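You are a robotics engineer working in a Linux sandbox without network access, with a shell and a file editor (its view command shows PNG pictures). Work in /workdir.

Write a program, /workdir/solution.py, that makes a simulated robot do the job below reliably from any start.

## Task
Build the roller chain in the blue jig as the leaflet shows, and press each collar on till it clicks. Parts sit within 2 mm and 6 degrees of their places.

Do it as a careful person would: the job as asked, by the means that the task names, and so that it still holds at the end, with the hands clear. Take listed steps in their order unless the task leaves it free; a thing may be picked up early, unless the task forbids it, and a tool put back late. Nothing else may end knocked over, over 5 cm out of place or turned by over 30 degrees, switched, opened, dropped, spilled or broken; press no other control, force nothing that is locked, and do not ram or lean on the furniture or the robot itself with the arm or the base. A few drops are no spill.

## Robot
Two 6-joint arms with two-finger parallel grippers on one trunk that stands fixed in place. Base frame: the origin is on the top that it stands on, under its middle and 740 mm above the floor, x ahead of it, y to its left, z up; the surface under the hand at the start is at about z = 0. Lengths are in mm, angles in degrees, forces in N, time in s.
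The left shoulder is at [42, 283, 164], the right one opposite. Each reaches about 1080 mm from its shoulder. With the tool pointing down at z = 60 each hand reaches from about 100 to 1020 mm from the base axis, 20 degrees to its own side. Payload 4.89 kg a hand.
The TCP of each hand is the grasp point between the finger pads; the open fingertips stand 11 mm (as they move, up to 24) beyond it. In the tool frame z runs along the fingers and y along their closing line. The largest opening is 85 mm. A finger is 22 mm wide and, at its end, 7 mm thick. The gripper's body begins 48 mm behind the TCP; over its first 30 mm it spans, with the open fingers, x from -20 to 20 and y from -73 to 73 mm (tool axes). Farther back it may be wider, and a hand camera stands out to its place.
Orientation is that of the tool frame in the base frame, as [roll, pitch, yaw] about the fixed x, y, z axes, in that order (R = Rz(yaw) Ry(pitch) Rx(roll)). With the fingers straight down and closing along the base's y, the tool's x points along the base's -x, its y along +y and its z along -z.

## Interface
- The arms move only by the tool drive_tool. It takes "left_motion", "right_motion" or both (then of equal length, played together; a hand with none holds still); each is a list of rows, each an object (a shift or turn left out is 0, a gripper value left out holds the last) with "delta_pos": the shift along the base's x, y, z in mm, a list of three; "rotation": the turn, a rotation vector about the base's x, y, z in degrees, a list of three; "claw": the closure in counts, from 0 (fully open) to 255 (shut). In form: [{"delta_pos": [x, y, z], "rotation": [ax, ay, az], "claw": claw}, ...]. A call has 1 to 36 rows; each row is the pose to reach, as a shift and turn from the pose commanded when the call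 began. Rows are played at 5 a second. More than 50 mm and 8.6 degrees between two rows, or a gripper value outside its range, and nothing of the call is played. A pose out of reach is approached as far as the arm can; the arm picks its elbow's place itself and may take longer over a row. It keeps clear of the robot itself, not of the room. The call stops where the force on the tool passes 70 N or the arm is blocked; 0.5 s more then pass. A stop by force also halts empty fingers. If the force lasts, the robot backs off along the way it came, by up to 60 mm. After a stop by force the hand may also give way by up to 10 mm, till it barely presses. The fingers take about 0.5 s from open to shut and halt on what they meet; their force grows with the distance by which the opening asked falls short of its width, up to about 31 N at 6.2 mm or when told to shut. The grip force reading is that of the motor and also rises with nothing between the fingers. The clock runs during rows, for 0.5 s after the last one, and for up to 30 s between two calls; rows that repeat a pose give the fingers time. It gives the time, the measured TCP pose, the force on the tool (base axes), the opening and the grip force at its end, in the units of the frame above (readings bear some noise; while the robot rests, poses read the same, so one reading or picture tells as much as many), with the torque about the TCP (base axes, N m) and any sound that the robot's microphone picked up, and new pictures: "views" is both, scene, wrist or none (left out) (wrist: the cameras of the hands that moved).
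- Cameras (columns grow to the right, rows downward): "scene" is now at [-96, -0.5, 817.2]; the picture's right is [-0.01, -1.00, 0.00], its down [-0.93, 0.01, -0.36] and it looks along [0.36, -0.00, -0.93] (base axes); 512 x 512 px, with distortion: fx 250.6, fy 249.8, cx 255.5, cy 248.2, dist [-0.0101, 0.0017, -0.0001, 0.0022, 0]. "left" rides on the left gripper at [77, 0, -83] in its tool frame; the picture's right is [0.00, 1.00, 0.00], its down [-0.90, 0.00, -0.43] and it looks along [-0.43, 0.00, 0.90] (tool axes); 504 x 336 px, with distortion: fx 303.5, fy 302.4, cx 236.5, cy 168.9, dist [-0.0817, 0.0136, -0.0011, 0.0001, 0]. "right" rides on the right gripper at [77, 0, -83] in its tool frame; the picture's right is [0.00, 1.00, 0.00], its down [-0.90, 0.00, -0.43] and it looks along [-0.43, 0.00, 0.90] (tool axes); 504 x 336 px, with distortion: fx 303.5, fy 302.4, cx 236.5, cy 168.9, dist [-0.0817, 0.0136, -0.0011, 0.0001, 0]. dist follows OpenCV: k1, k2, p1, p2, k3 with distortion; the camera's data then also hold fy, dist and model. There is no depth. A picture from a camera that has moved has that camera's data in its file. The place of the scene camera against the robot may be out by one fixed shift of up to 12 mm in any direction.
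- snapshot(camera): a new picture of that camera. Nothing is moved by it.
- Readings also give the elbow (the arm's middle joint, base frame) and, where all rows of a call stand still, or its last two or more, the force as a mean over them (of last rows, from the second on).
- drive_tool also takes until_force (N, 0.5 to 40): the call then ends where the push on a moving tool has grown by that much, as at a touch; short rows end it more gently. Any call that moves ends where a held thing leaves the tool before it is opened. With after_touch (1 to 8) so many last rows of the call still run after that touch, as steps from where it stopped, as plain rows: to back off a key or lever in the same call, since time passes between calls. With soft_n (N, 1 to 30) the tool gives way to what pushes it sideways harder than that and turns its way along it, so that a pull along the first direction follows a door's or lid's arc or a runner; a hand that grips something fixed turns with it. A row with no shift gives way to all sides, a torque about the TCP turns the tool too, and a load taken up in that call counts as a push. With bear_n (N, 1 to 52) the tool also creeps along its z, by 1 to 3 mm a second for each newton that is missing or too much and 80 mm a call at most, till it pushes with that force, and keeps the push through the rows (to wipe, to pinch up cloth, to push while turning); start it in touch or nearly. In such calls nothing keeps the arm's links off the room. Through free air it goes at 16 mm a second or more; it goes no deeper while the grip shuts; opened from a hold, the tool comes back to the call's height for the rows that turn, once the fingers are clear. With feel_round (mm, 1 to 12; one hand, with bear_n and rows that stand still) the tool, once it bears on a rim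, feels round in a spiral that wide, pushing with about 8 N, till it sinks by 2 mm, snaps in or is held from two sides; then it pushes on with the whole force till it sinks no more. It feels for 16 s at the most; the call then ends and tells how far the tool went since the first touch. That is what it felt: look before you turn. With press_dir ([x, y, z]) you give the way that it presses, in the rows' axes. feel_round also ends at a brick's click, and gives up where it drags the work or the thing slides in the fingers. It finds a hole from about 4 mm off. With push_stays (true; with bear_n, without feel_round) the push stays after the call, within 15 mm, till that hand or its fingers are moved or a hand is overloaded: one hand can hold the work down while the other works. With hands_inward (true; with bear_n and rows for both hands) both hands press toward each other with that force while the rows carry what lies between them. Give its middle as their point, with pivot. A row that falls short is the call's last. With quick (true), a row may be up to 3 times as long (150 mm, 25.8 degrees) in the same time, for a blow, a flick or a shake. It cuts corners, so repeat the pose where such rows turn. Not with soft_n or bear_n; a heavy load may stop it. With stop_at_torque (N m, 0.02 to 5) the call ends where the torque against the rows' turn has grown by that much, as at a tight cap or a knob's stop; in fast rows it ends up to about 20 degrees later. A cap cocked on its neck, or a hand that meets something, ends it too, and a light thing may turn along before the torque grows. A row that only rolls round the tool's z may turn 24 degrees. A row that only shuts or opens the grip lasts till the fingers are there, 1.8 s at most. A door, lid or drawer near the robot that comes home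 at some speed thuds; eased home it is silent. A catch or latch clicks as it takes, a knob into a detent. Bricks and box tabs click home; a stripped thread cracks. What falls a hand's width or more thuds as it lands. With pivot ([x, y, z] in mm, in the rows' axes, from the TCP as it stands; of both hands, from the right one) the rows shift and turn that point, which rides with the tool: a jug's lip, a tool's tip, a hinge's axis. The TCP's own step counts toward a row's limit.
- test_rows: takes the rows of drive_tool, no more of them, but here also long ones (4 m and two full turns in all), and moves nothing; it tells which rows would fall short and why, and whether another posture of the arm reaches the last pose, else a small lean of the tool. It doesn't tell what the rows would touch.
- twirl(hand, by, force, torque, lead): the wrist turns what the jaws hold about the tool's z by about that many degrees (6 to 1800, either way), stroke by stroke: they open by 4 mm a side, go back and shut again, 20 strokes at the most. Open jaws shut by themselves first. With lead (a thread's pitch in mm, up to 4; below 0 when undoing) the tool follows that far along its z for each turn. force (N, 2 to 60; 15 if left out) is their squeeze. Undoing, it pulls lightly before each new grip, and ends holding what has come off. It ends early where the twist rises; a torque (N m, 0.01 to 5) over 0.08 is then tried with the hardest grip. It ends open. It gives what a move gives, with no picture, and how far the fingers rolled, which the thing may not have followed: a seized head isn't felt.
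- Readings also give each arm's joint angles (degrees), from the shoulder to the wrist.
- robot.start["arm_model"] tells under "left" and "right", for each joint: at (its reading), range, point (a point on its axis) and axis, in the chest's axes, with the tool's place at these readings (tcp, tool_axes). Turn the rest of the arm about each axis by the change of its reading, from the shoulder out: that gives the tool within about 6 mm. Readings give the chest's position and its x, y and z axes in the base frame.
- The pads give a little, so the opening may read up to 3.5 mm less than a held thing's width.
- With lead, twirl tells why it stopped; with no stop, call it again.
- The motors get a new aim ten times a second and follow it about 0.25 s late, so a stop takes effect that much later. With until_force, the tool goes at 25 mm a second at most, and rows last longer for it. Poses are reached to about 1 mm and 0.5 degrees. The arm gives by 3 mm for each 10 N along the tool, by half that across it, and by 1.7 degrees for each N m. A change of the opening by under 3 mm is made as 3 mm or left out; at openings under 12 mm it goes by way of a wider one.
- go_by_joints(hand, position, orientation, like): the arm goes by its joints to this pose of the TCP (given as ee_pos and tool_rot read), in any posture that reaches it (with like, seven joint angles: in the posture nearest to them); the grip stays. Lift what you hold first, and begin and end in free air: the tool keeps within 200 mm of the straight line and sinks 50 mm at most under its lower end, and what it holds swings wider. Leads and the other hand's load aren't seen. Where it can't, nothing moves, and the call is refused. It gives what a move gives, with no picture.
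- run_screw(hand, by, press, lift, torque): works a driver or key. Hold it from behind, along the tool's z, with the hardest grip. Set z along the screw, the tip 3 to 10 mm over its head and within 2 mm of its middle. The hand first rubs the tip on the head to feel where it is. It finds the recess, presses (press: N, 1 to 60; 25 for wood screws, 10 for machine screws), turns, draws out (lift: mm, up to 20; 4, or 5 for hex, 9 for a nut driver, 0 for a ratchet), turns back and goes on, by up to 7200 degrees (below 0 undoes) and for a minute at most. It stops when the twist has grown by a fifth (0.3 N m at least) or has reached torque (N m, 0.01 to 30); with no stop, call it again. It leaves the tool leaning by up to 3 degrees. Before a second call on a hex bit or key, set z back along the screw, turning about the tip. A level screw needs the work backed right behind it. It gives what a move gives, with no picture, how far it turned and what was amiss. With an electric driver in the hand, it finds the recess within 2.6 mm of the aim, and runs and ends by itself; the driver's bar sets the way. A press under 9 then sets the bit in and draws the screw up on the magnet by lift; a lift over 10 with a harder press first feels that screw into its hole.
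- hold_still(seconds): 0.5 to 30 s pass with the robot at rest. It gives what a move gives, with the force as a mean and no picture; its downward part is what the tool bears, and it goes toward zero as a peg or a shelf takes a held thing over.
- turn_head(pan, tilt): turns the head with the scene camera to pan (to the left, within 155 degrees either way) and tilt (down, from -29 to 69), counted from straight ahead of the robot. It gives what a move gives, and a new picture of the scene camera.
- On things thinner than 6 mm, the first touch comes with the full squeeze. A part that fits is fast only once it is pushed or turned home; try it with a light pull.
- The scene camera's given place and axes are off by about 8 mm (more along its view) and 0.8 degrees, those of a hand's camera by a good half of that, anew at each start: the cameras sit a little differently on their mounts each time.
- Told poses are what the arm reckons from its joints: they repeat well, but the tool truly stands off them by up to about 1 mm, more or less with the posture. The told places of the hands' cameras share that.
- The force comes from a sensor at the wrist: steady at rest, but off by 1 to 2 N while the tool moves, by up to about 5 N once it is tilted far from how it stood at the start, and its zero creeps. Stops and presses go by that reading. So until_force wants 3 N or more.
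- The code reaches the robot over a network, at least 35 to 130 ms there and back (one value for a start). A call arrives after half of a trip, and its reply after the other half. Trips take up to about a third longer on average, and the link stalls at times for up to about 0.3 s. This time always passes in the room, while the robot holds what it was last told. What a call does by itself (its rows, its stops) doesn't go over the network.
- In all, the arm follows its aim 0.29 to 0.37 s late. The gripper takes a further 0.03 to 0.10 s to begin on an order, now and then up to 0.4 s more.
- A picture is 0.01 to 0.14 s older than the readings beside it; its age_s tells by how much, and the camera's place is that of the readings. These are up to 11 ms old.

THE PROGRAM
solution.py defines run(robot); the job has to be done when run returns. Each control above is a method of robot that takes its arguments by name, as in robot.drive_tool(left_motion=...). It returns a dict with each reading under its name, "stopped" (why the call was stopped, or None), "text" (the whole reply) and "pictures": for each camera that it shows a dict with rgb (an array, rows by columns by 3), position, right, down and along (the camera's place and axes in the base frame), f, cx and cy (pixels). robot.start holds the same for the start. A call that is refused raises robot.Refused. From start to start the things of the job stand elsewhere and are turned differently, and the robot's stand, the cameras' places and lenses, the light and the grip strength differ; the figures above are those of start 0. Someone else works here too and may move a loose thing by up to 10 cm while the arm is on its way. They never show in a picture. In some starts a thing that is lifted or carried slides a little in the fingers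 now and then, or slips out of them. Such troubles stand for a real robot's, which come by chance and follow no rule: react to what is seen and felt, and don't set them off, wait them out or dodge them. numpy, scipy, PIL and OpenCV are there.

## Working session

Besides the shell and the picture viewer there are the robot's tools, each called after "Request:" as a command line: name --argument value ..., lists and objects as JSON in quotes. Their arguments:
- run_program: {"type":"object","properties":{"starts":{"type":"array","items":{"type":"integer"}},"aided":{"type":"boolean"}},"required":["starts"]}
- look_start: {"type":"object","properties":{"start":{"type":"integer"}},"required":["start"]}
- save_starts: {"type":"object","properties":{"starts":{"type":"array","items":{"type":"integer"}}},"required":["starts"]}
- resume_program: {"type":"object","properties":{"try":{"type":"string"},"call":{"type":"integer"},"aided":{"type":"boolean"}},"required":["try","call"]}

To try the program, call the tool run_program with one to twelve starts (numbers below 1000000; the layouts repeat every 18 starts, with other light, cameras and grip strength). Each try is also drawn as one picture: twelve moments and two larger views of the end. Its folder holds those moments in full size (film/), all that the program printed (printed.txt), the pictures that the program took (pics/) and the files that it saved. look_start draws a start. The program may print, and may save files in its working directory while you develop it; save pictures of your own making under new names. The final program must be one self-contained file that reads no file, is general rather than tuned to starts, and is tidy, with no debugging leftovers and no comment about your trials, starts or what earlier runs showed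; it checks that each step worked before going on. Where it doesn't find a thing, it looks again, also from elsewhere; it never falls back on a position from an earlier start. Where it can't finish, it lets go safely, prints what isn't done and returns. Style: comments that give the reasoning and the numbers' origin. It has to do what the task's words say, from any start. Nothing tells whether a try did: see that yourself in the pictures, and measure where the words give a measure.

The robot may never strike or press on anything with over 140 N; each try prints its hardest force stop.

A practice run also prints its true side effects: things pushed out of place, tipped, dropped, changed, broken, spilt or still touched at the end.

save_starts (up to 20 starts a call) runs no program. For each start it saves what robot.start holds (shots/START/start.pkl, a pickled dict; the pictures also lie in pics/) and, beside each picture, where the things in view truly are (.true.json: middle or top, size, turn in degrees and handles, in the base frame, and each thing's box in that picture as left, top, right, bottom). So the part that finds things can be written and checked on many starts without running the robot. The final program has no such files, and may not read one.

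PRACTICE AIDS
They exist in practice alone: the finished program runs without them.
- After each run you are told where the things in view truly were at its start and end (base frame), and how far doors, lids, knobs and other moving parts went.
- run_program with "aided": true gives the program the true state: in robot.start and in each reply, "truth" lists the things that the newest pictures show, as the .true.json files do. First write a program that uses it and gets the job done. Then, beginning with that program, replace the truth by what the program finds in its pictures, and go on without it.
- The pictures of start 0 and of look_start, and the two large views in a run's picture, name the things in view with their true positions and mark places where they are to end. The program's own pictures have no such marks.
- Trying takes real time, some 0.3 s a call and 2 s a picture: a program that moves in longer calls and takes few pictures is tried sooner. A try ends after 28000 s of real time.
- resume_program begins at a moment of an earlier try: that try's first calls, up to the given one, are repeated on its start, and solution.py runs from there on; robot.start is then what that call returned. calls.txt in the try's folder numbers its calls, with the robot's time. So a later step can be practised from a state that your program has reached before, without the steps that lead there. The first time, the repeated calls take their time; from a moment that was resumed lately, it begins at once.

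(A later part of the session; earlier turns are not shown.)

```bash
cd /workdir; cat src/a_head.py src/g_motion.py src/h_grasp.py src/z_dev.py
```

```text
"""Builds the roller chain of the leaflet in the blue jig.

The leaflet's steps: four pins head down into the pockets, two outer plates over pins 1-2 and 3-4,
three roller links (post to pin 1, pins 2-3, pin 4 to post), two more outer plates, four collars.

The holes forgive about 2 mm, while a hand camera's told place is 5 mm out. So each hand first
calibrates its camera on the jig. Parts are then found by their flat top faces (their sides only
mirror the mat), measured again close up, measured in the fingers, set down by feel and checked.
Lengths are in mm, angles in degrees, forces in N.
"""
import math
from collections import Counter
from contextlib import suppress
from copy import copy
from dataclasses import dataclass, replace
from functools import cache, cached_property
from itertools import combinations, pairwise, product

import cv2
import numpy as np
from scipy import ndimage
from scipy.linalg import null_space
from scipy.sparse.csgraph import dijkstra
from scipy.spatial.transform import Rotation

# Sizes, measured with the calibrated hand cameras; the pitch is on the jig's label.
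PITCH = 50.0
JIG_HALF = (160.2, 26.0)
JIG_TOP = 14.0
POCKET_RADIUS, POCKET_FLOOR = 7.55, 10.2
POST_X, WASHER_RADIUS, POST_TOP = 125.0, 10.0, 32.4
HEAD_RADIUS, HEAD_TOP, SHANK_RADIUS, TIP_RADIUS = 7.0, 3.6, 4.0, 2.6
EYE_RADIUS, HOLE_RADIUS, WAIST = 12.0, 4.55, 8.65
LENGTH = PITCH + 2 * EYE_RADIUS
COLLAR_RADIUS, BORE_RADIUS = 8.5, 4.4
HEIGHT = {"pin": 44.3, "plate": 4.3, "link": 20.3, "collar": 9.0}
ROUND = ("pin", "collar")
REST_TOP, BOARD_TOP, FENCE_TOP = 16.0, 12.0, 42.0
POCKETS = (-75.0, -25.0, 25.0, 75.0)

UP = np.array([0.0, 0.0, 1.0])


def turn(axis, degrees):
    return Rotation.from_rotvec(np.radians(degrees) * np.asarray(axis, float)).as_matrix()


def heading(degrees):
    return np.array([math.cos(math.radians(degrees)), math.sin(math.radians(degrees)), 0.0])


def bearing(vector):
    return math.degrees(math.atan2(vector[1], vector[0]))


def wrap(angle, period=360.0):
    return (angle + period / 2) % period - period / 2


def ramp(values, zero, one):
    return np.clip((values - zero) / (one - zero), 0.0, 1.0)


def gap(a, b):
    """Distance between two places, seen from above."""
    return math.hypot(a[0] - b[0], a[1] - b[1])


# ---------------------------------------------------------------------------------------------
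# Moving
# ---------------------------------------------------------------------------------------------

class Trouble(Exception):
    """A step went wrong in a way that looking again and trying again may mend."""


class Slipped(Trouble):
    pass


class GiveUp(Exception):
    pass


COMFORT = 25.0  # room that is as good as any more
IDLE_SWING = 65.0
CLEAR_Z = 68.0  # pins in the jig reach up to 54.5 mm
HOVER_Z = 90.0  # of the TCP, so that the fingertips pass over them


def claw_for(opening):
    """From the openings that the gripper reads at these counts."""
    return round(float(np.interp(opening, (0, 8.5, 18.2, 25.3, 35, 52, 85), (255, 229, 200, 180, 150, 100, 0))))


def between(a, b, step):
    """Poses from just after a to b, within a row's limits of 50 mm and 8.6 degrees."""
    count = math.ceil(max(np.linalg.norm(b[:3] - a[:3]) / step, np.linalg.norm(b[3:] - a[3:]) / 7.8, 0.5))
    return list(np.linspace(a, b, count + 1)[1:])


class Arms:
    """One arm works at a time, while the other is parked."""

    def __init__(self, robot):
        self.robot, self.reply, self.bench, self.hand = robot, robot.start, None, "right"
        self.cameras = {hand: Camera() for hand in SIDE}
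        self.aims = {hand: self.tool(hand) for hand in SIDE}
        self.holding, self.clicked = None, False
        self.idle = {hand: np.concatenate([*arm_balls(hand, parked(hand, IDLE_SWING)), HEAD_MOUNT]) for hand in SIDE}

    def tool(self, hand=None):
        """The measured place and axes of a hand."""
        hand = hand or self.hand
        return (np.array(self.reply[f"{hand}_ee_pos"], float),
                Rotation.from_euler("xyz", self.reply[f"{hand}_tool_rot"], degrees=True).as_matrix())

    @property
    def pose(self):
        return unwound(self.hand, pose_of(*self.aims[self.hand]))

    @property
    def width(self):
        return self.reply[f"{self.hand}_width"]

    @property
    def picture(self):
        return Picture(self.reply["pictures"][self.hand], self.cameras[self.hand], self.tool(), self.width)

    def room(self, hand, pose):
        return self.bench.room(hand, pose, self.idle[OTHER[hand]])

    def play(self, poses, opening=None, look=False, touch=None):
        """Drives through poses; with touch, until the push has grown by that. Tells if it did."""
        hand = self.hand
        # The arm follows a third of a second late: repeat the last pose, for a sharp picture.
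        poses = poses + [poses[-1]] * 2
        while poses:
            # Twenty rows turn by less than 180 degrees, so their rotation vectors don't wrap.
            count = 36 if touch else 20
            now, poses = poses[:count], poses[count:]
            place, axes = self.aims[hand]
            rows = [{"delta_pos": (pose[:3] - place).tolist(),
                     "rotation": Rotation.from_matrix(tool_axes(pose) @ axes.T).as_rotvec(degrees=True).tolist(),
                     **({} if opening is None else {"claw": claw_for(opening)})} for pose in now]
            options = {"until_force": touch} if touch else {}
            try:
                self.reply = self.robot.drive_tool(**{f"{hand}_motion": rows}, **options,
                                                   views="wrist" if look and not poses else "none")
            except self.robot.Refused as refusal:
                self.aims[hand] = self.tool()
                raise Trouble(f"a move was refused ({refusal})") from refusal
            self.clicked |= any(word in line for line in self.reply["text"].splitlines() if line.startswith("heard")
                                for word in ("snap", "click"))
            stopped, short = self.reply["stopped"], "out of reach" in self.reply["text"]
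            # Rows count from the commanded pose, which is known exactly unless the call was cut short.
            # The arm comes to rest within 0.5 mm of it, so a greater miss is an error in that reckoning.
            astray = not poses and np.linalg.norm(self.tool()[0] - now[-1][:3]) > 1.0
            pushed = np.linalg.norm(self.reply[f"{hand}_wrist_force"]) > 3
            self.aims[hand] = self.tool() if stopped or short or (astray and not pushed) else (now[-1][:3], tool_axes(now[-1]))
            if self.holding and self.width < self.holding - 3:
                self.holding = None
                raise Slipped("the part slipped out of the fingers")
            if stopped and touch and "as much as was asked" in stopped:
                return True
            if stopped or short:
                raise Trouble(stopped or "a pose was out of reach")
        return False

    def go(self, *stops, step=45.0, **options):
        """Straight lines through the stops, with a pause at each so that no corner is cut."""
        poses, last = [], self.pose
        for stop in stops:
            poses += between(last, stop, step) + [stop]
            last = stop
        return self.play(poses[:-1], **options)

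    def route(self, goal, lowest):
        """Stops on the shortest roomy way to goal that runs no lower than lowest."""
        hand, start, goal = self.hand, self.pose, unwound(self.hand, goal)
        up, over = (at_height(pose, max(pose[2], lowest)) for pose in (start, goal))
        wish = min(COMFORT, self.room(hand, up), self.room(hand, over)) - 2

        @cache
        def penalty(a, b):
            room = min(self.room(hand, pose) for pose in between(stops[a], stops[b], 25))
            return 40 * max(0.0, wish - room) if room >= min(wish, 4) else math.inf

        stops = [up, over]
        if penalty(0, 1) > 0:
            places = product((-90, 0, 70, 140), range(-300, 301, 100), (min(up[2], over[2]), 300))
            detours = (unwound(hand, make_pose(self.bench.jig[0] + place, *end[3:])) for place in places for end in (up, over))
            stops += [pose for pose in detours if self.room(hand, pose) > wish]
        # A degree takes as long as 5 mm, a stop as 60 mm. Only the legs of the best way so far are checked.
        spots = np.array(stops) * (1, 1, 1, 5, 5)
        lengths = np.linalg.norm(spots[:, None] - spots, axis=2) + 60
        costs = lengths.copy()
        for _ in range(1500):
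            before, chain = dijkstra(costs, indices=0, return_predecessors=True)[1], [1]
            if before[1] < 0:
                break
            while chain[0] != 0:
                chain.insert(0, before[chain[0]])
            leg = next((leg for leg in pairwise(chain) if costs[leg] < lengths[leg] + penalty(*leg)), None)
            if leg is None:
                way = [start, *(stops[k] for k in chain), goal]
                return [b for a, b in pairwise(way) if not np.allclose(a, b, atol=0.5)] or [goal]
            costs[leg] += penalty(*leg)
        raise Trouble("there is no free way")

    def travel(self, goal, lowest=HOVER_Z, **options):
        self.go(*self.route(goal, lowest), step=35.0 if self.holding else 45.0, **options)

    def rise(self, z=HOVER_Z, **options):
        self.go(at_height(self.pose, max(self.pose[2], z)), **options)

    def swing(self, hand, to):
        """Turns a parked arm about its base."""
        self.hand = hand
        swings = np.linspace(SIDE[hand] * self.pose[3], to, 13)
        self.play([parked(hand, swing) for swing in swings[1:]])

    def wake(self):
        """Parks both hands, which start over the leaflets: straight up first."""
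        for self.hand in SIDE:
            self.go(at_height(self.pose, max(self.pose[2], 420)), unwound(self.hand, parked(self.hand, 0)), opening=85)

    def use(self, hand):
        """Both arms can't be swung inward at once, so they change over by way of straight ahead."""
        if hand != self.hand:
            self.travel(parked(self.hand, 0))
            self.swing(hand, 0)
            self.swing(OTHER[hand], IDLE_SWING)
            self.hand = hand

    def grip(self, width, narrowest):
        """Shuts the fingers on something that should be so wide; the pads give by up to 3.5 mm."""
        self.play([self.pose] * 2, opening=0)
        if not narrowest - 3.5 < self.width < width + 2.5:
            raise Trouble(f"the fingers closed to {self.width:.0f} mm, not {width:.0f}")
        self.holding = self.width

    def release(self, opening):
        self.holding = None
        self.play([self.pose] * 2, opening=opening)


# ---------------------------------------------------------------------------------------------
# Ways to take a part and to put it down
# ---------------------------------------------------------------------------------------------

WIDTH = {"pin": 2 * SHANK_RADIUS, "plate": 18.5, "link": 18.5, "collar": 2 * COLLAR_RADIUS}
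# Fingertips over the part's floor: a pin is held above its centre of weight. They would ride up over a plate
# that they overlap by under 3 mm, so for a plate they are aimed to just bear on its floor.
TIPS = {"pin": 24.0, "plate": -0.5, "link": 7.0, "collar": 1.8}
PITCH_RANGE = (-42.0, 55.0)  # beyond it the camera or the housing opposite comes too near the mat


@dataclass
class Grasp:
    pose: np.ndarray
    width: float
    opening: float
    cost: float
    exact: bool  # good enough to build with; else the part is first set aside on the mat
    hand: str = ""


def grasp_pose(point, yaw, pitch, shift, tips, width):
    """Fingers round a point, moved by shift along their width, their lowest corner at height tips."""
    axes = tool_axes(make_pose(point, yaw, pitch))
    place = point - shift * axes[:, 0]
    lowest = place[2] + tip_reach(width) * axes[2, 2] - 11 * abs(axes[2, 0])
    return make_pose(place + axes[:, 2] * (tips - lowest) / axes[2, 2], yaw, pitch)


def grasps_of(part):
    if part.lying:
        return righting_grasps(part)
    # Only on the mat or the rest is a part's height known well enough to build with at once.
    exact = part.lean < 1 and (abs(part.floor) < 1 or (part.kind == "plate" and abs(part.floor - REST_TOP) < 1))
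    return round_grasps(part, exact) if part.kind in ROUND else long_grasps(part, exact)


def round_grasps(part, exact):
    """From any side; in a tight place with the part off the pads' middle, or with the tool leaning."""
    width, lifts = WIDTH[part.kind], (0, 7) if part.kind == "pin" else (0,)
    upright = product((0,), (0, 5, -5), lifts, (10, 6))
    # The more it leans, the nearer the pads' low corner has to be to a collar, to reach down its side.
    leaning = [(side * pitch, side * shift, 0, 8) for pitch, shift in ((8, 6), (15, -3), (30, -7)) for side in (1, -1)]
    for (pitch, shift, lift, spare), yaw in product([*upright, *leaning], range(0, 360, 15)):
        pose = grasp_pose(part.middle, yaw, pitch, shift, part.floor + TIPS[part.kind] + lift, width)
        # A pin's fingers open wider than its head, so that they clear it in a pocket's rim too.
        yield Grasp(pose, width, max(width, 2 * HEAD_RADIUS) + spare, abs(pitch) + abs(shift) + lift + 10 - spare,
                    exact and pitch == 0)


def long_grasps(part, exact):
    """By the waist if there is room, else with the tool leaning away, by one eye or by both ends."""
    def grasp(along, yaw, pitch, width, opening, cost, exact):
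        point = part.middle + along * part.axes[:, 0]
        # On a part that leans on something, the tips lie flush with its underside.
        slope = math.degrees(math.asin(part.axes[:, 2] @ heading(yaw)))
        tips = max(part.floor, point[2] - HEIGHT[part.kind] / 2 - 11 * abs(part.axes[2, 0])) + TIPS[part.kind]
        return Grasp(grasp_pose(point, yaw, pitch + slope, 0, tips, width), width, opening, cost, exact)

    ahead, free = bearing(part.axes[:, 0]), part.floor < 1 and part.lean < 1
    for yaw, pitch in product((ahead, ahead + 180), (0, 5, -5, 15, -15, 25, -25, 38, -38)):
        yield grasp(0, yaw, pitch, WIDTH[part.kind], 31, 3 * abs(pitch), exact and abs(pitch) < 10)
        if free:
            yield grasp(0, yaw + 90, pitch, LENGTH, 85, 20 + abs(pitch), False)
        # A leaning tool reaches down an eye only with one corner of its pads, so that corner is put at the eye.
        corner = 7 * np.sign(pitch) * round(heading(yaw) @ part.axes[:, 0])
        # Taken askew, a part on the mat turns square to the pads as they shut.
        for side, askew in product((1, -1), (0, 20, -20, 35, -35) if free else (0,)):
            yield grasp(side * PITCH / 2 - corner, yaw + askew, pitch, 2 * EYE_RADIUS, 33 + abs(askew) / 2,
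                        30 + abs(pitch) + 2 * abs(askew), False)


def righting_grasps(part):
    """Across a part on its side, with the tool leaning so that it can swing the part upright."""
    kind, ahead = part.kind, bearing(part.axes[:, 2])
    width = LENGTH if kind == "link" else WIDTH[kind]
    point = part.origin + 28 * part.axes[:, 2] if kind == "pin" else part.middle
    for yaw, pitch, aside, spare in product((ahead, ahead + 180), (-35, 50, -25, -10, 25, 0), (0, 4, -4), (11, 7)):
        # The pads' lowest corners reach under the point, which so lies equally far from both their edges.
        inset = (point[2] - part.floor) / (abs(math.sin(math.radians(pitch))) + math.cos(math.radians(pitch)))
        pose = grasp_pose(point, yaw, pitch, aside - np.sign(pitch) * max(0.0, 11 - inset), part.floor + 0.8, width)
        needed = upright_pitch(squared(part.into(pose[:3], tool_axes(pose))))
        # Let go within 40 degrees of upright, a collar or a link falls the right way; a pin doesn't.
        short = abs(needed - np.clip(needed, *PITCH_RANGE))
        if short < (12 if kind == "pin" else 40):
            yield Grasp(pose, width, min(85, width + spare), short + 2 * abs(aside) + 11 - spare, False)


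def squared(held):
    """A part in the tool frame, as the flat pads centre it and turn it square to themselves."""
    closing = np.array([0.0, 1.0, 0.0])
    if held.kind in ROUND:
        across = closing - held.axes[:, 2] * held.axes[1, 2]
    else:
        nearest = np.argmax(abs(held.axes[1]))
        across = held.axes[:, nearest] * np.sign(held.axes[1, nearest])
    held = held.moved(-closing * held.middle[1], np.degrees(np.cross(across / np.linalg.norm(across), closing)))
    # All but a pin are the same either way up.
    flip = held.kind != "pin" and abs(wrap(upright_pitch(held) - np.mean(PITCH_RANGE))) > 90
    return held.moved(np.zeros(3), 180 * flip * closing)


def upright_pitch(held):
    """The tool's pitch at which the held part stands upright."""
    return math.degrees(math.atan2(held.axes[0, 2], -held.axes[2, 2]))


def hanging(held, pitch):
    """The held part about the TCP, with the tool at yaw 0 and that pitch."""
    return held.out_of(np.zeros(3), tool_axes(make_pose((0, 0, 0), 0, pitch)))


def seating_poses(held, seat):
    """The poses that put the held part on its seat, either way round."""
    pitch = upright_pitch(held)
    level = hanging(held, pitch)
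    first = bearing(seat.axes[:, 0]) - (0 if held.kind in ROUND else bearing(level.axes[:, 0]))
    return [make_pose(seat.origin - turn(UP, yaw) @ level.origin, yaw, pitch)
            for yaw in first + np.arange(0, 360, 30 if held.kind in ROUND else 180)]




# ======== development wrapper ========
import pickle, traceback, time as _time
np.set_printoptions(precision=1, suppress=True, linewidth=200)
LOG = []
def log(*a):
    LOG.append(' '.join(str(x) for x in a))
def _f(x):
    if isinstance(x, Part): return f"{x.kind}{x.middle.round(1).tolist()} y{bearing(x.axes[:,0]):.0f} l{x.lean:.0f} s{x.score:.2f}"
    if isinstance(x, Grasp): return f"G({x.hand} {x.pose.round(1).tolist()} o{x.opening} c{x.cost:.0f} {'E' if x.exact else 'rough'})"
    if isinstance(x, np.ndarray): return str(x.round(1).tolist())
    if isinstance(x, Picture): return 'pic'
    if isinstance(x, (tuple, list)): return '(' + ', '.join(_f(y) for y in x) + ')'
    if isinstance(x, float): return f'{x:.2f}'
    return str(x)
CALLS = [0]; JOB = []
def dump():
    import copy
    j = copy.copy(JOB[0]); j.robot = None; j.arms = copy.copy(j.arms); j.arms.robot = None
    if j.bench is None: return
    j.bench = j.arms.bench = copy.copy(j.bench); j.bench.overviews = []
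    def plain(o):
        if type(o).__module__ == __name__ or type(o).__name__ in ('Job', 'Arms', 'Bench', 'Leaflet', 'Part', 'Camera', 'Grasp'):
            return ('__obj__', type(o).__name__, plain(o.__dict__))
        if isinstance(o, dict): return {k: plain(v) for k, v in o.items() if k != 'pictures'}
        if type(o) in (list, tuple): return type(o)(plain(v) for v in o)
        return o
    import gzip
    with gzip.open(f's{CALLS[0]:03d}.pkl.gz', 'wb', 1) as f: pickle.dump(plain(j), f)
def _held(): return _f(JOB[0].held) + ' ' + _f(JOB[0].grasp)
def _wrap(owner, name, args=True):
    fn = getattr(owner, name) if isinstance(owner, type) else owner[name]
    def w(*a, **k):
        b = a[1:] if isinstance(owner, type) else a
        try: r = fn(*a, **k)
        except Exception as e:
            log(f"#{CALLS[0]} {name}", _f(b) if args else '', 'RAISED', repr(e)); dump(); raise
        log(f"#{CALLS[0]} {name}", _f(b) if args else '', '->', _held() if name == 'take' else _f(r)); return r
    setattr(owner, name, w) if isinstance(owner, type) else owner.__setitem__(name, w)
for _n in ('look_at', 'take', 'set_aside', 'has_slid', 'insert', 'sits', 'press', 'handiest', 'check_pins'): _wrap(Job, _n)
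for _n in ('measure', 'calibrate'): _wrap(globals(), _n, False)
class Spy:
    def __init__(s, r): s.r, s.start, s.Refused, s.rec = r, r.start, r.Refused, []
    def __getattr__(s, n):
        def f(**k):
            L = getattr(s.r, n)(**k); CALLS[0] += 1
            h = 'left' if 'left_motion' in k else 'right'
            extra = [l[:130] for l in L['text'].split('\n') if l.startswith('heard') or 'out of reach' in l or (l.startswith('stopped') and 'as much as was asked' not in l)]
            if n == 'drive_tool':
                log(f"   #{CALLS[0]} t{L['time']:.0f} {h[0]} n{len(k[h+'_motion'])}", L[h + '_ee_pos'], f"y{wrap(L[h+'_tool_rot'][2]-180):.0f} w{L[h+'_width']}", 'F' + str(L[h + '_wrist_force']) if 'until_force' in k else '', 'TOUCH' if L['stopped'] else '', 'PIC' if L.get('pictures') else '', *extra)
            if L.get('pictures'):
                pickle.dump({'L': L, 'cams': {h: c.__dict__ for h, c in JOB[0].arms.cameras.items()}}, open(f'c{CALLS[0]:03d}.pkl', 'wb'))
            return L
        return f
_init = Job.__init__
def _init2(self, robot): JOB.append(self); _init(self, robot)
Job.__init__ = _init2
_print = print
def print(*a): log('PRINT', *a); _print(f'#{CALLS[0]}', *a)
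_run = run
def run(robot):
    try: _run(Spy(robot))
    except Exception: log(traceback.format_exc()); _print(traceback.format_exc()[-600:])
    finally:
        open('log.txt', 'w').write('\n'.join(LOG))
        j = JOB[0]; _print('time', j.arms.reply['time'], 'calls', CALLS[0])
        pickle.dump({'jigs': j.jigs, 'cams': {h: c.__dict__ for h, c in j.arms.cameras.items()}}, open('cal.pkl', 'wb'))
```

Request:
run_program --starts '[36,39,40,44,45,46,48,50,51,52]' --aided true

```text
start 36: the program ran to its end; ended at 685 s after 266 calls; force stops 0; side effects: none; picture: runs/015_start36/film.png
truly, at the start (base frame, mm): outer plate middle [273.0, -297.0, 18.0], turned -77.0 degrees; outer plate middle [316.0, -287.0, 18.0], turned -77.0 degrees; outer plate middle [359.0, -277.0, 18.0], turned -77.0 degrees; outer plate middle [402.0, -267.0, 18.0], turned -77.0 degrees; roller link middle [162.0, -185.0, 10.0], turned -51.0 degrees; roller link middle [182.0, -3.0, 10.0], turned -48.0 degrees; roller link middle [51.0, -227.0, 10.0], turned -54.0 degrees; collar middle [402.0, -65.0, 5.0], turned -98.0 degrees; leaflet middle [571.0, -7.0, 133.0], turned -95.0 degrees; plate rest middle [338.0, -282.0, 8.0], turned -77.0 degrees; white pin board middle [315.0, 205.0, 9.0], turned -90.0 degrees; sanding pad middle [375.0, 385.0, 13.0]; leaflet middle [629.0, 520.0, 133.0], turned -90.0 degrees
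truly, at the end (base frame, mm): outer plate middle [265.0, -90.0, 40.0], turned -90.0 degrees; outer plate middle [266.0, 10.0, 40.0], turned 90.0 degrees; chain pin middle [265.0, -15.0, 32.0], turned 30.0 degrees; outer plate middle [265.0, -90.0, 16.0], turned -90.0 degrees; chain pin middle [265.0, 35.0, 32.0], turned 98.0 degrees; outer plate middle [265.0, 10.0, 16.0], turned -90.0 degrees; roller link middle [265.0, -40.0, 28.0], turned -90.0 degrees; roller link middle [265.0, 60.0, 28.0], turned 90.0 degrees; roller link middle [265.0, -140.0, 28.0], turned -90.0 degrees; collar middle [265.0, -65.0, 47.0], turned -99.0 degrees; collar middle [265.0, 35.0, 47.0], turned 131.0 degrees; collar middle [265.0, -115.0, 47.0], turned 3.0 degrees; collar middle [265.0, -15.0, 47.0], turned 46.0 degrees
#115 Trying again, as the part slipped out of the fingers.
#134 Trying again, as the link isn't where it was.
#136 Trying again, as the link isn't where it was.
#175 Trying again, as the part slipped out of the fingers.
#266 15 of 15 parts are in, and 4 of 4 collars clicked.
time 685.1 calls 266

start 39: the program ran to its end; ended at 553 s after 209 calls; force stops 0; side effects: none; picture: runs/015_start39/film.png
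truly, at the start (base frame, mm): chain pin middle [491.0, 52.0, 22.0], turned 0.0 degrees; chain pin middle [387.0, -198.0, 22.0], turned -119.0 degrees; outer plate middle [302.0, -380.0, 18.0], turned -90.0 degrees; outer plate middle [346.0, -380.0, 18.0], turned -90.0 degrees; roller link middle [383.0, -94.0, 10.0], turned -53.0 degrees; roller link middle [177.0, -251.0, 10.0], turned 45.0 degrees; roller link middle [363.0, -5.0, 10.0], turned -1.0 degrees; leaflet middle [564.0, -195.0, 133.0], turned -81.0 degrees; plate rest middle [280.0, -380.0, 8.0], turned -90.0 degrees; white pin board middle [315.0, 105.0, 9.0], turned -90.0 degrees; sanding pad middle [375.0, 285.0, 13.0]
truly, at the end (base frame, mm): chain pin middle [265.0, -65.0, 32.0], turned -15.0 degrees; outer plate middle [265.0, -90.0, 40.0], turned -90.0 degrees; chain pin middle [265.0, -215.0, 32.0], turned 111.0 degrees; outer plate middle [265.0, -190.0, 40.0], turned -90.0 degrees; outer plate middle [265.0, -90.0, 16.0], turned -90.0 degrees; chain pin middle [265.0, -115.0, 32.0], turned -107.0 degrees; outer plate middle [265.0, -190.0, 16.0], turned -90.0 degrees; roller link middle [265.0, -240.0, 28.0], turned -90.0 degrees; roller link middle [265.0, -141.0, 28.0], turned 90.0 degrees; roller link middle [265.0, -40.0, 28.0], turned -90.0 degrees; collar middle [265.0, -165.0, 47.0], turned 82.0 degrees; collar middle [265.0, -115.0, 47.0], turned -48.0 degrees; collar middle [89.0, -27.0, 5.0], turned -116.0 degrees; collar middle [265.0, -215.0, 47.0], turned 72.0 degrees; white pin board middle [315.0, 105.0, 9.0], turned -90.0 degrees; dish middle [268.0, 290.0, 8.0], turned -90.0 degrees
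lf.handiest(parts, seat), seat)
    ~~~~~~~~~^^^^^^^^^^^^^^^^^^^^^^^^^^^^^^^^^^
  File "solution.py", line 1743, in w
    log(f"#{CALLS[0]} {name}", _f(b) if args else '', 'RAISED', repr(e)); dump(); raise
                                                                          ~~~~^^
  File "solution.py", line 1735, in dump
    with gzip.open(f's{CALLS[0]:03d}.pkl.gz', 'wb', 1) as f: pickle.dump(plain(j), f)
                                                             ~~~~~~~~~~~^^^^^^^^^^^^^
_pickle.PicklingError: Can't pickle <class '<run_path>.Part'>: import of module '<run_path>' failed

time 553.3 calls 209

start 40: the program ran to its end; ended at 722 s after 214 calls; force stops 0; side effects: none; picture: runs/015_start40/film.png
truly, at the start (base frame, mm): chain pin middle [345.0, 269.0, 22.0], turned -55.0 degrees; outer plate middle [158.0, -289.0, 18.0], turned -92.0 degrees; chain pin middle [156.0, 258.0, 22.0], turned 76.0 degrees; outer plate middle [202.0, -290.0, 18.0], turned -92.0 degrees; chain pin middle [481.0, 216.0, 22.0], turned -33.0 degrees; outer plate middle [246.0, -291.0, 18.0], turned -92.0 degrees; chain pin middle [350.0, 44.0, 22.0], turned -75.0 degrees; outer plate middle [290.0, -293.0, 18.0], turned -92.0 degrees; roller link middle [97.0, -109.0, 10.0], turned 96.0 degrees; roller link middle [370.0, -40.0, 10.0], turned 175.0 degrees; roller link middle [467.0, -382.0, 10.0], turned -70.0 degrees; collar middle [202.0, 170.0, 5.0], turned -153.0 degrees; collar middle [174.0, -89.0, 5.0], turned -38.0 degrees; collar middle [211.0, 115.0, 5.0], turned -18.0 degrees; collar middle [130.0, -11.0, 5.0], turned 152.0 degrees; leaflet middle [572.0, -95.0, 133.0], turned -100.0 degrees
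truly, at the end (base frame, mm): outer plate middle [135.0, -289.0, 11.0], turned -92.0 degrees; outer plate middle [266.0, -90.0, 40.0], turned -90.0 degrees; outer plate middle [265.0, 9.0, 16.0], turned -90.0 degrees; outer plate middle [265.0, -90.0, 16.0], turned -90.0 degrees; roller link middle [265.0, -140.0, 28.0], turned 90.0 degrees; roller link middle [265.0, -40.0, 28.0], turned 90.0 degrees; roller link middle [265.0, 60.0, 28.0], turned -90.0 degrees; collar middle [202.0, 170.0, 5.0], turned -153.0 degrees; collar middle [174.0, -89.0, 5.0], turned -38.0 degrees; collar middle [211.0, 115.0, 5.0], turned -18.0 degrees; collar middle [130.0, -11.0, 5.0], turned 152.0 degrees
#151 Trying again, as the part slipped out of the fingers.
#159 Trying again, as the part slipped out of the fingers.
#212 Not done: no plate was found.
#214 10 of 15 parts are in, and 0 of 4 collars clicked.
time 722.2 calls 214

start 44: the program ran to its end; ended at 630 s after 239 calls; force stops 0; side effects: none; picture: runs/015_start44/film.png
truly, at the start (base frame, mm): outer plate middle [246.0, -360.0, 18.0], turned -63.0 degrees; outer plate middle [285.0, -340.0, 18.0], turned -63.0 degrees; outer plate middle [324.0, -320.0, 18.0], turned -63.0 degrees; outer plate middle [363.0, -300.0, 18.0], turned -63.0 degrees; roller link middle [501.0, 233.0, 10.0], turned 77.0 degrees; roller link middle [365.0, -39.0, 10.0], turned 79.0 degrees; roller link middle [187.0, 0.0, 10.0], turned -112.0 degrees; leaflet middle [585.0, -53.0, 133.0], turned -86.0 degrees; white pin board middle [315.0, 205.0, 9.0], turned -90.0 degrees; sanding pad middle [375.0, 385.0, 13.0]; leaflet middle [629.0, 520.0, 133.0], turned -90.0 degrees; plate rest middle [305.0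, -330.0, 8.0], turned -63.0 degrees; dish middle [268.0, 390.0, 8.0], turned -90.0 degrees
truly, at the end (base frame, mm): chain pin middle [265.0, 35.0, 32.0], turned 84.0 degrees; outer plate middle [265.0, -90.0, 40.0], turned -90.0 degrees; outer plate middle [265.0, -90.0, 16.0], turned -90.0 degrees; outer plate middle [265.0, 10.0, 16.0], turned -90.0 degrees; outer plate middle [266.0, 9.0, 40.0], turned -90.0 degrees; roller link middle [265.0, -140.0, 28.0], turned 89.0 degrees; roller link middle [265.0, 60.0, 28.0], turned 91.0 degrees; roller link middle [265.0, -40.0, 28.0], turned -90.0 degrees; collar middle [265.0, -65.0, 47.0], turned 128.0 degrees; collar middle [266.0, -15.0, 47.0], turned -101.0 degrees; collar middle [265.0, -115.0, 47.0], turned 22.0 degrees; collar middle [266.0, 34.0, 47.0], turned -4.0 degrees
#131 Trying again, as the part slipped out of the fingers.
#139 Trying again, as the part slipped out of the fingers.
#169 Trying again, as the fingers closed to 0 mm, not 17.
#171 Trying again, as the collar isn't where it was.
#239 15 of 15 parts are in, and 4 of 4 collars clicked.
time 630.3 calls 239

start 45: the program ran to its end; ended at 608 s after 228 calls; force stops 0; side effects: none; picture: runs/015_start45/film.png
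truly, at the start (base frame, mm): outer plate middle [259.0, -285.0, 18.0], turned -90.0 degrees; chain pin middle [310.0, -119.0, 22.0], turned -23.0 degrees; outer plate middle [303.0, -285.0, 18.0], turned -90.0 degrees; outer plate middle [347.0, -285.0, 18.0], turned -90.0 degrees; chain pin middle [391.0, 4.0, 22.0], turned -159.0 degrees; outer plate middle [391.0, -285.0, 18.0], turned -90.0 degrees; roller link middle [366.0, -157.0, 10.0], turned 1.0 degrees; roller link middle [298.0, -398.0, 10.0], turned 145.0 degrees; roller link middle [189.0, -285.0, 10.0], turned 51.0 degrees; collar middle [271.0, -84.0, 19.0], turned -73.0 degrees; leaflet middle [570.0, -87.0, 133.0], turned -79.0 degrees; plate rest middle [325.0, -285.0, 8.0], turned -90.0 degrees; white pin board middle [315.0, 205.0, 9.0], turned -90.0 degrees
truly, at the end (base frame, mm): chain pin middle [265.0, -15.0, 32.0], turned 80.0 degrees; outer plate middle [266.0, 10.0, 40.0], turned -90.0 degrees; chain pin middle [265.0, -65.0, 32.0], turned -23.0 degrees; outer plate middle [265.0, 10.0, 16.0], turned -90.0 degrees; chain pin middle [265.0, 35.0, 32.0], turned -13.0 degrees; outer plate middle [265.0, -90.0, 16.0], turned -90.0 degrees; chain pin middle [265.0, -115.0, 32.0], turned -158.0 degrees; outer plate middle [265.0, -90.0, 40.0], turned -90.0 degrees; roller link middle [265.0, -140.0, 28.0], turned 90.0 degrees; roller link middle [266.0, -40.0, 28.0], turned 90.0 degrees; roller link middle [265.0, 60.0, 28.0], turned 90.0 degrees; collar middle [265.0, -65.0, 47.0], turned 46.0 degrees; collar middle [265.0, -115.0, 47.0], turned -73.0 degrees; collar middle [265.0, 35.0, 47.0], turned 74.0 degrees; collar middle [265.0, -15.0, 47.0], turned 78.0 degrees
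#228 15 of 15 parts are in, and 4 of 4 collars clicked.
time 607.5 calls 228

start 46: the program ran to its end; ended at 522 s after 215 calls; force stops 0; side effects: none; picture: runs/015_start46/film.png
truly, at the start (base frame, mm): chain pin middle [372.0, -32.0, 22.0], turned -43.0 degrees; chain pin middle [324.0, -76.0, 22.0], turned -143.0 degrees; outer plate middle [268.0, -416.0, 18.0], turned -75.0 degrees; outer plate middle [310.0, -405.0, 18.0], turned -75.0 degrees; outer plate middle [353.0, -393.0, 18.0], turned -75.0 degrees; roller link middle [328.0, -162.0, 10.0], turned 78.0 degrees; roller link middle [79.0, -89.0, 10.0], turned -139.0 degrees; roller link middle [402.0, -226.0, 10.0], turned 121.0 degrees; collar middle [393.0, -94.0, 5.0], turned -178.0 degrees; collar middle [258.0, -239.0, 19.0], turned 70.0 degrees; plate rest middle [289.0, -410.0, 8.0], turned -75.0 degrees; leaflet middle [586.0, -139.0, 133.0], turned -88.0 degrees; white pin board middle [315.0, 105.0, 9.0], turned -90.0 degrees
truly, at the end (base frame, mm): chain pin middle [265.0, -165.0, 32.0], turned -28.0 degrees; outer plate middle [215.0, -431.0, 18.0], turned -82.0 degrees; chain pin middle [265.0, -215.0, 32.0], turned -157.0 degrees; outer plate middle [265.0, -190.0, 40.0], turned -90.0 degrees; chain pin middle [265.0, -115.0, 32.0], turned -99.0 degrees; outer plate middle [266.0, -90.0, 16.0], turned -90.0 degrees; outer plate middle [265.0, -189.0, 16.0], turned -90.0 degrees; roller link middle [266.0, -140.0, 28.0], turned 90.0 degrees; roller link middle [265.0, -40.0, 28.0], turned -90.0 degrees; roller link middle [266.0, -240.0, 28.0], turned 90.0 degrees; collar middle [165.0, 94.0, 5.0], turned 11.0 degrees; collar middle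 [393.0, -94.0, 5.0], turned -178.0 degrees; collar middle [181.0, -156.0, 5.0], turned 98.0 degrees; collar middle [356.0, -285.0, 5.0], turned 70.0 degrees
#127 Trying again, as the link isn't on its seat.
#170 Trying again, as the part slipped out of the fingers.
#183 Trying again, as there is no room to take the plate.
#184 Trying again, as there is no room to take the plate.
#185 Trying again, as there is no room to take the plate.
#186 Trying again, as there is no room to take the plate.
#187 Trying again, as there is no room to take the plate.
#188 Trying again, as there is no room to take the plate.
#189 Trying again, as there is no room to take the plate.
#190 Trying again, as there is no room to take the plate.
#191 Trying again, as there is no room to take the plate.
#192 Trying again, as there is no room to take the plate.
#193 Trying again, as there is no room to take the plate.
#194 Trying again, as there is no room to take the plate.
#195 Trying again, as there is no room to take the plate.
#196 Trying again, as there is no room to take the plate.
#197 Trying again, as there is no room to take the plate.
#198 Trying again, as there is no room to take the plate.
#199 Trying again, as there is no room to take the plate.
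#200 Trying again, as there is no room to take the plate.
#201 Trying again, as there is no room to take the plate.
#202 Trying again, as there is no room to take the plate.
#203 Trying again, as there is no room to take the plate.
#204 Trying again, as there is no room to take the plate.
#205 Trying again, as there is no room to take the plate.
#206 Trying again, as there is no room to take the plate.
#207 Trying again, as there is no room to take the plate.
#208 Trying again, as there is no room to take the plate.
#209 Trying again, as there is no room to take the plate.
#210 Trying again, as there is no room to take the plate.
#211 Trying again, as there is no room to take the plate.
#212 Trying again, as there is no room to take the plate.
#213 Not done: a plate couldn't be put in.
#215 10 of 15 parts are in, and 0 of 4 collars clicked.
time 522.0 calls 215

start 48: the program ran to its end; ended at 613 s after 232 calls; force stops 0; side effects: none; picture: runs/015_start48/film.png
truly, at the start (base frame, mm): chain pin middle [322.0, -120.0, 22.0], turned -129.0 degrees; chain pin middle [415.0, 125.0, 22.0], turned -79.0 degrees; outer plate middle [207.0, -303.0, 18.0], turned -100.0 degrees; chain pin middle [263.0, 78.0, 22.0], turned 54.0 degrees; outer plate middle [251.0, -310.0, 18.0], turned -100.0 degrees; outer plate middle [294.0, -317.0, 18.0], turned -100.0 degrees; roller link middle [162.0, -25.0, 10.0], turned 16.0 degrees; roller link middle [392.0, -188.0, 10.0], turned 98.0 degrees; roller link middle [198.0, 62.0, 10.0], turned -173.0 degrees; collar middle [210.0, -128.0, 5.0], turned -167.0 degrees; collar middle [170.0, -93.0, 5.0], turned 66.0 degrees; collar middle [377.0, -92.0, 5.0], turned -106.0 degrees; leaflet middle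 [575.0, -91.0, 133.0], turned -85.0 degrees; white pin board middle [315.0, 155.0, 9.0], turned -90.0 degrees; plate rest middle [229.0, -306.0, 8.0], turned -100.0 degrees; sanding pad middle [375.0, 335.0, 13.0]
truly, at the end (base frame, mm): chain pin middle [266.0, -15.0, 32.0], turned -129.0 degrees; outer plate middle [266.0, -40.0, 40.0], turned -90.0 degrees; chain pin middle [265.0, -115.0, 32.0], turned -79.0 degrees; outer plate middle [266.0, -140.0, 40.0], turned -90.0 degrees; outer plate middle [265.0, -40.0, 16.0], turned -90.0 degrees; chain pin middle [265.0, -65.0, 32.0], turned 23.0 degrees; outer plate middle [266.0, -140.0, 16.0], turned -90.0 degrees; roller link middle [265.0, -90.0, 28.0], turned 90.0 degrees; roller link middle [265.0, -190.0, 28.0], turned 90.0 degrees; roller link middle [265.0, 10.0, 28.0], turned -89.0 degrees; collar middle [266.0, -15.0, 47.0], turned -167.0 degrees; collar middle [265.0, -165.0, 47.0], turned 66.0 degrees; collar middle [265.0, -115.0, 47.0], turned -89.0 degrees; collar middle [265.0, -65.0, 47.0], turned -106.0 degrees
#232 15 of 15 parts are in, and 4 of 4 collars clicked.
time 613.3 calls 232

start 50: the program ran to its end; ended at 636 s after 235 calls; force stops 0; side effects: none; picture: runs/015_start50/film.png
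truly, at the start (base frame, mm): chain pin middle [91.0, 193.0, 22.0], turned 133.0 degrees; chain pin middle [415.0, 249.0, 22.0], turned 116.0 degrees; outer plate middle [189.0, -303.0, 18.0], turned -100.0 degrees; chain pin middle [179.0, -54.0, 22.0], turned -72.0 degrees; outer plate middle [232.0, -311.0, 18.0], turned -100.0 degrees; chain pin middle [201.0, 66.0, 22.0], turned -102.0 degrees; outer plate middle [276.0, -319.0, 18.0], turned -100.0 degrees; roller link middle [364.0, -193.0, 10.0], turned -118.0 degrees; roller link middle [362.0, -75.0, 10.0], turned 157.0 degrees; roller link middle [516.0, -308.0, 10.0], turned -178.0 degrees; leaflet middle [571.0, 18.0, 133.0], turned -81.0 degrees; white pin board middle [315.0, 205.0, 9.0], turned -90.0 degrees
truly, at the end (base frame, mm): chain pin middle [265.0, -65.0, 32.0], turned 133.0 degrees; outer plate middle [266.0, 10.0, 40.0], turned -90.0 degrees; chain pin middle [265.0, -15.0, 32.0], turned 120.0 degrees; outer plate middle [265.0, -90.0, 16.0], turned -90.0 degrees; chain pin middle [266.0, 35.0, 32.0], turned -72.0 degrees; outer plate middle [265.0, 10.0, 16.0], turned -90.0 degrees; outer plate middle [265.0, -90.0, 40.0], turned -90.0 degrees; roller link middle [266.0, 60.0, 28.0], turned -90.0 degrees; roller link middle [265.0, -140.0, 28.0], turned 90.0 degrees; roller link middle [265.0, -40.0, 28.0], turned -90.0 degrees; collar middle [266.0, 35.0, 47.0], turned -34.0 degrees; collar middle [265.0, -65.0, 47.0], turned -162.0 degrees; collar middle [265.0, -115.0, 47.0], turned 175.0 degrees; collar middle [265.0, -15.0, 47.0], turned -15.0 degrees
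#143 Trying again, as the part slipped out of the fingers.
#235 15 of 15 parts are in, and 4 of 4 collars clicked.
time 636.2 calls 235

start 51: the program ran to its end; ended at 589 s after 222 calls; force stops 0; side effects: none; picture: runs/015_start51/film.png
truly, at the start (base frame, mm): chain pin middle [354.0, -27.0, 22.0], turned 25.0 degrees; outer plate middle [219.0, -353.0, 18.0], turned -124.0 degrees; chain pin middle [116.0, 15.0, 22.0], turned -62.0 degrees; outer plate middle [255.0, -378.0, 18.0], turned -124.0 degrees; chain pin middle [368.0, 79.0, 22.0], turned -41.0 degrees; outer plate middle [292.0, -402.0, 18.0], turned -124.0 degrees; chain pin middle [309.0, 220.0, 22.0], turned -53.0 degrees; outer plate middle [328.0, -427.0, 18.0], turned -124.0 degrees; roller link middle [341.0, -189.0, 10.0], turned 92.0 degrees; roller link middle [405.0, -145.0, 10.0], turned -111.0 degrees; roller link middle [150.0, -203.0, 10.0], turned -2.0 degrees; collar middle [407.0, -67.0, 5.0], turned -132.0 degrees; collar middle [212.0, 46.0, 5.0], turned 110.0 degrees; collar middle [359.0, -61.0, 5.0], turned -99.0 degrees; leaflet middle [564.0, -8.0, 133.0], turned -92.0 degrees; plate rest middle [273.0, -390.0, 8.0], turned -124.0 degrees
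truly, at the end (base frame, mm): chain pin middle [265.0, -165.0, 32.0], turned 25.0 degrees; outer plate middle [265.0, -40.0, 40.0], turned -90.0 degrees; chain pin middle [265.0, -15.0, 32.0], turned -46.0 degrees; outer plate middle [265.0, -40.0, 16.0], turned -90.0 degrees; chain pin middle [265.0, -115.0, 32.0], turned -39.0 degrees; outer plate middle [265.0, -140.0, 40.0], turned -90.0 degrees; chain pin middle [265.0, -65.0, 32.0], turned -53.0 degrees; outer plate middle [265.0, -140.0, 16.0], turned -90.0 degrees; roller link middle [265.0, -190.0, 28.0], turned 90.0 degrees; roller link middle [265.0, -90.0, 28.0], turned -90.0 degrees; roller link middle [265.0, 10.0, 28.0], turned -90.0 degrees; collar middle [265.0, -65.0, 47.0], turned -133.0 degrees; collar middle [265.0, -115.0, 47.0], turned 123.0 degrees; collar middle [265.0, -15.0, 47.0], turned 125.0 degrees; collar middle [265.0, -165.0, 47.0], turned -100.0 degrees
#25 Trying again, as there is no room to take the collar.
#222 15 of 15 parts are in, and 4 of 4 collars clicked.
time 588.9 calls 222

start 52: the program ran to its end; ended at 592 s after 218 calls; force stops 0; side effects: none; picture: runs/015_start52/film.png
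truly, at the start (base frame, mm): outer plate middle [258.0, -365.0, 18.0], turned -61.0 degrees; outer plate middle [296.0, -344.0, 18.0], turned -61.0 degrees; outer plate middle [335.0, -322.0, 18.0], turned -61.0 degrees; outer plate middle [373.0, -301.0, 18.0], turned -61.0 degrees; roller link middle [158.0, -200.0, 10.0], turned 40.0 degrees; roller link middle [177.0, -105.0, 10.0], turned -63.0 degrees; roller link middle [473.0, -333.0, 10.0], turned -125.0 degrees; collar middle [436.0, 270.0, 5.0], turned -89.0 degrees; leaflet middle [559.0, -13.0, 133.0], turned -90.0 degrees; plate rest middle [316.0, -333.0, 8.0], turned -61.0 degrees; white pin board middle [315.0, 205.0, 9.0], turned -90.0 degrees; sanding pad middle [375.0, 385.0, 13.0]
truly, at the end (base frame, mm): chain pin middle [265.0, -15.0, 32.0], turned 6.0 degrees; outer plate middle [265.0, 9.0, 40.0], turned -90.0 degrees; outer plate middle [265.0, -91.0, 40.0], turned -90.0 degrees; chain pin middle [265.0, -65.0, 32.0], turned 95.0 degrees; outer plate middle [265.0, 10.0, 16.0], turned -90.0 degrees; chain pin middle [265.0, 35.0, 32.0], turned -20.0 degrees; outer plate middle [265.0, -90.0, 16.0], turned -90.0 degrees; roller link middle [265.0, -41.0, 28.0], turned 90.0 degrees; roller link middle [265.0, 60.0, 28.0], turned -90.0 degrees; roller link middle [265.0, -140.0, 28.0], turned -90.0 degrees; collar middle [265.0, -15.0, 47.0], turned -89.0 degrees; collar middle [265.0, -65.0, 47.0], turned 81.0 degrees; collar middle [265.0, 35.0, 47.0], turned 25.0 degrees; collar middle [265.0, -115.0, 47.0], turned 36.0 degrees
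#218 15 of 15 parts are in, and 4 of 4 collars clicked.
time 592.2 calls 218
```

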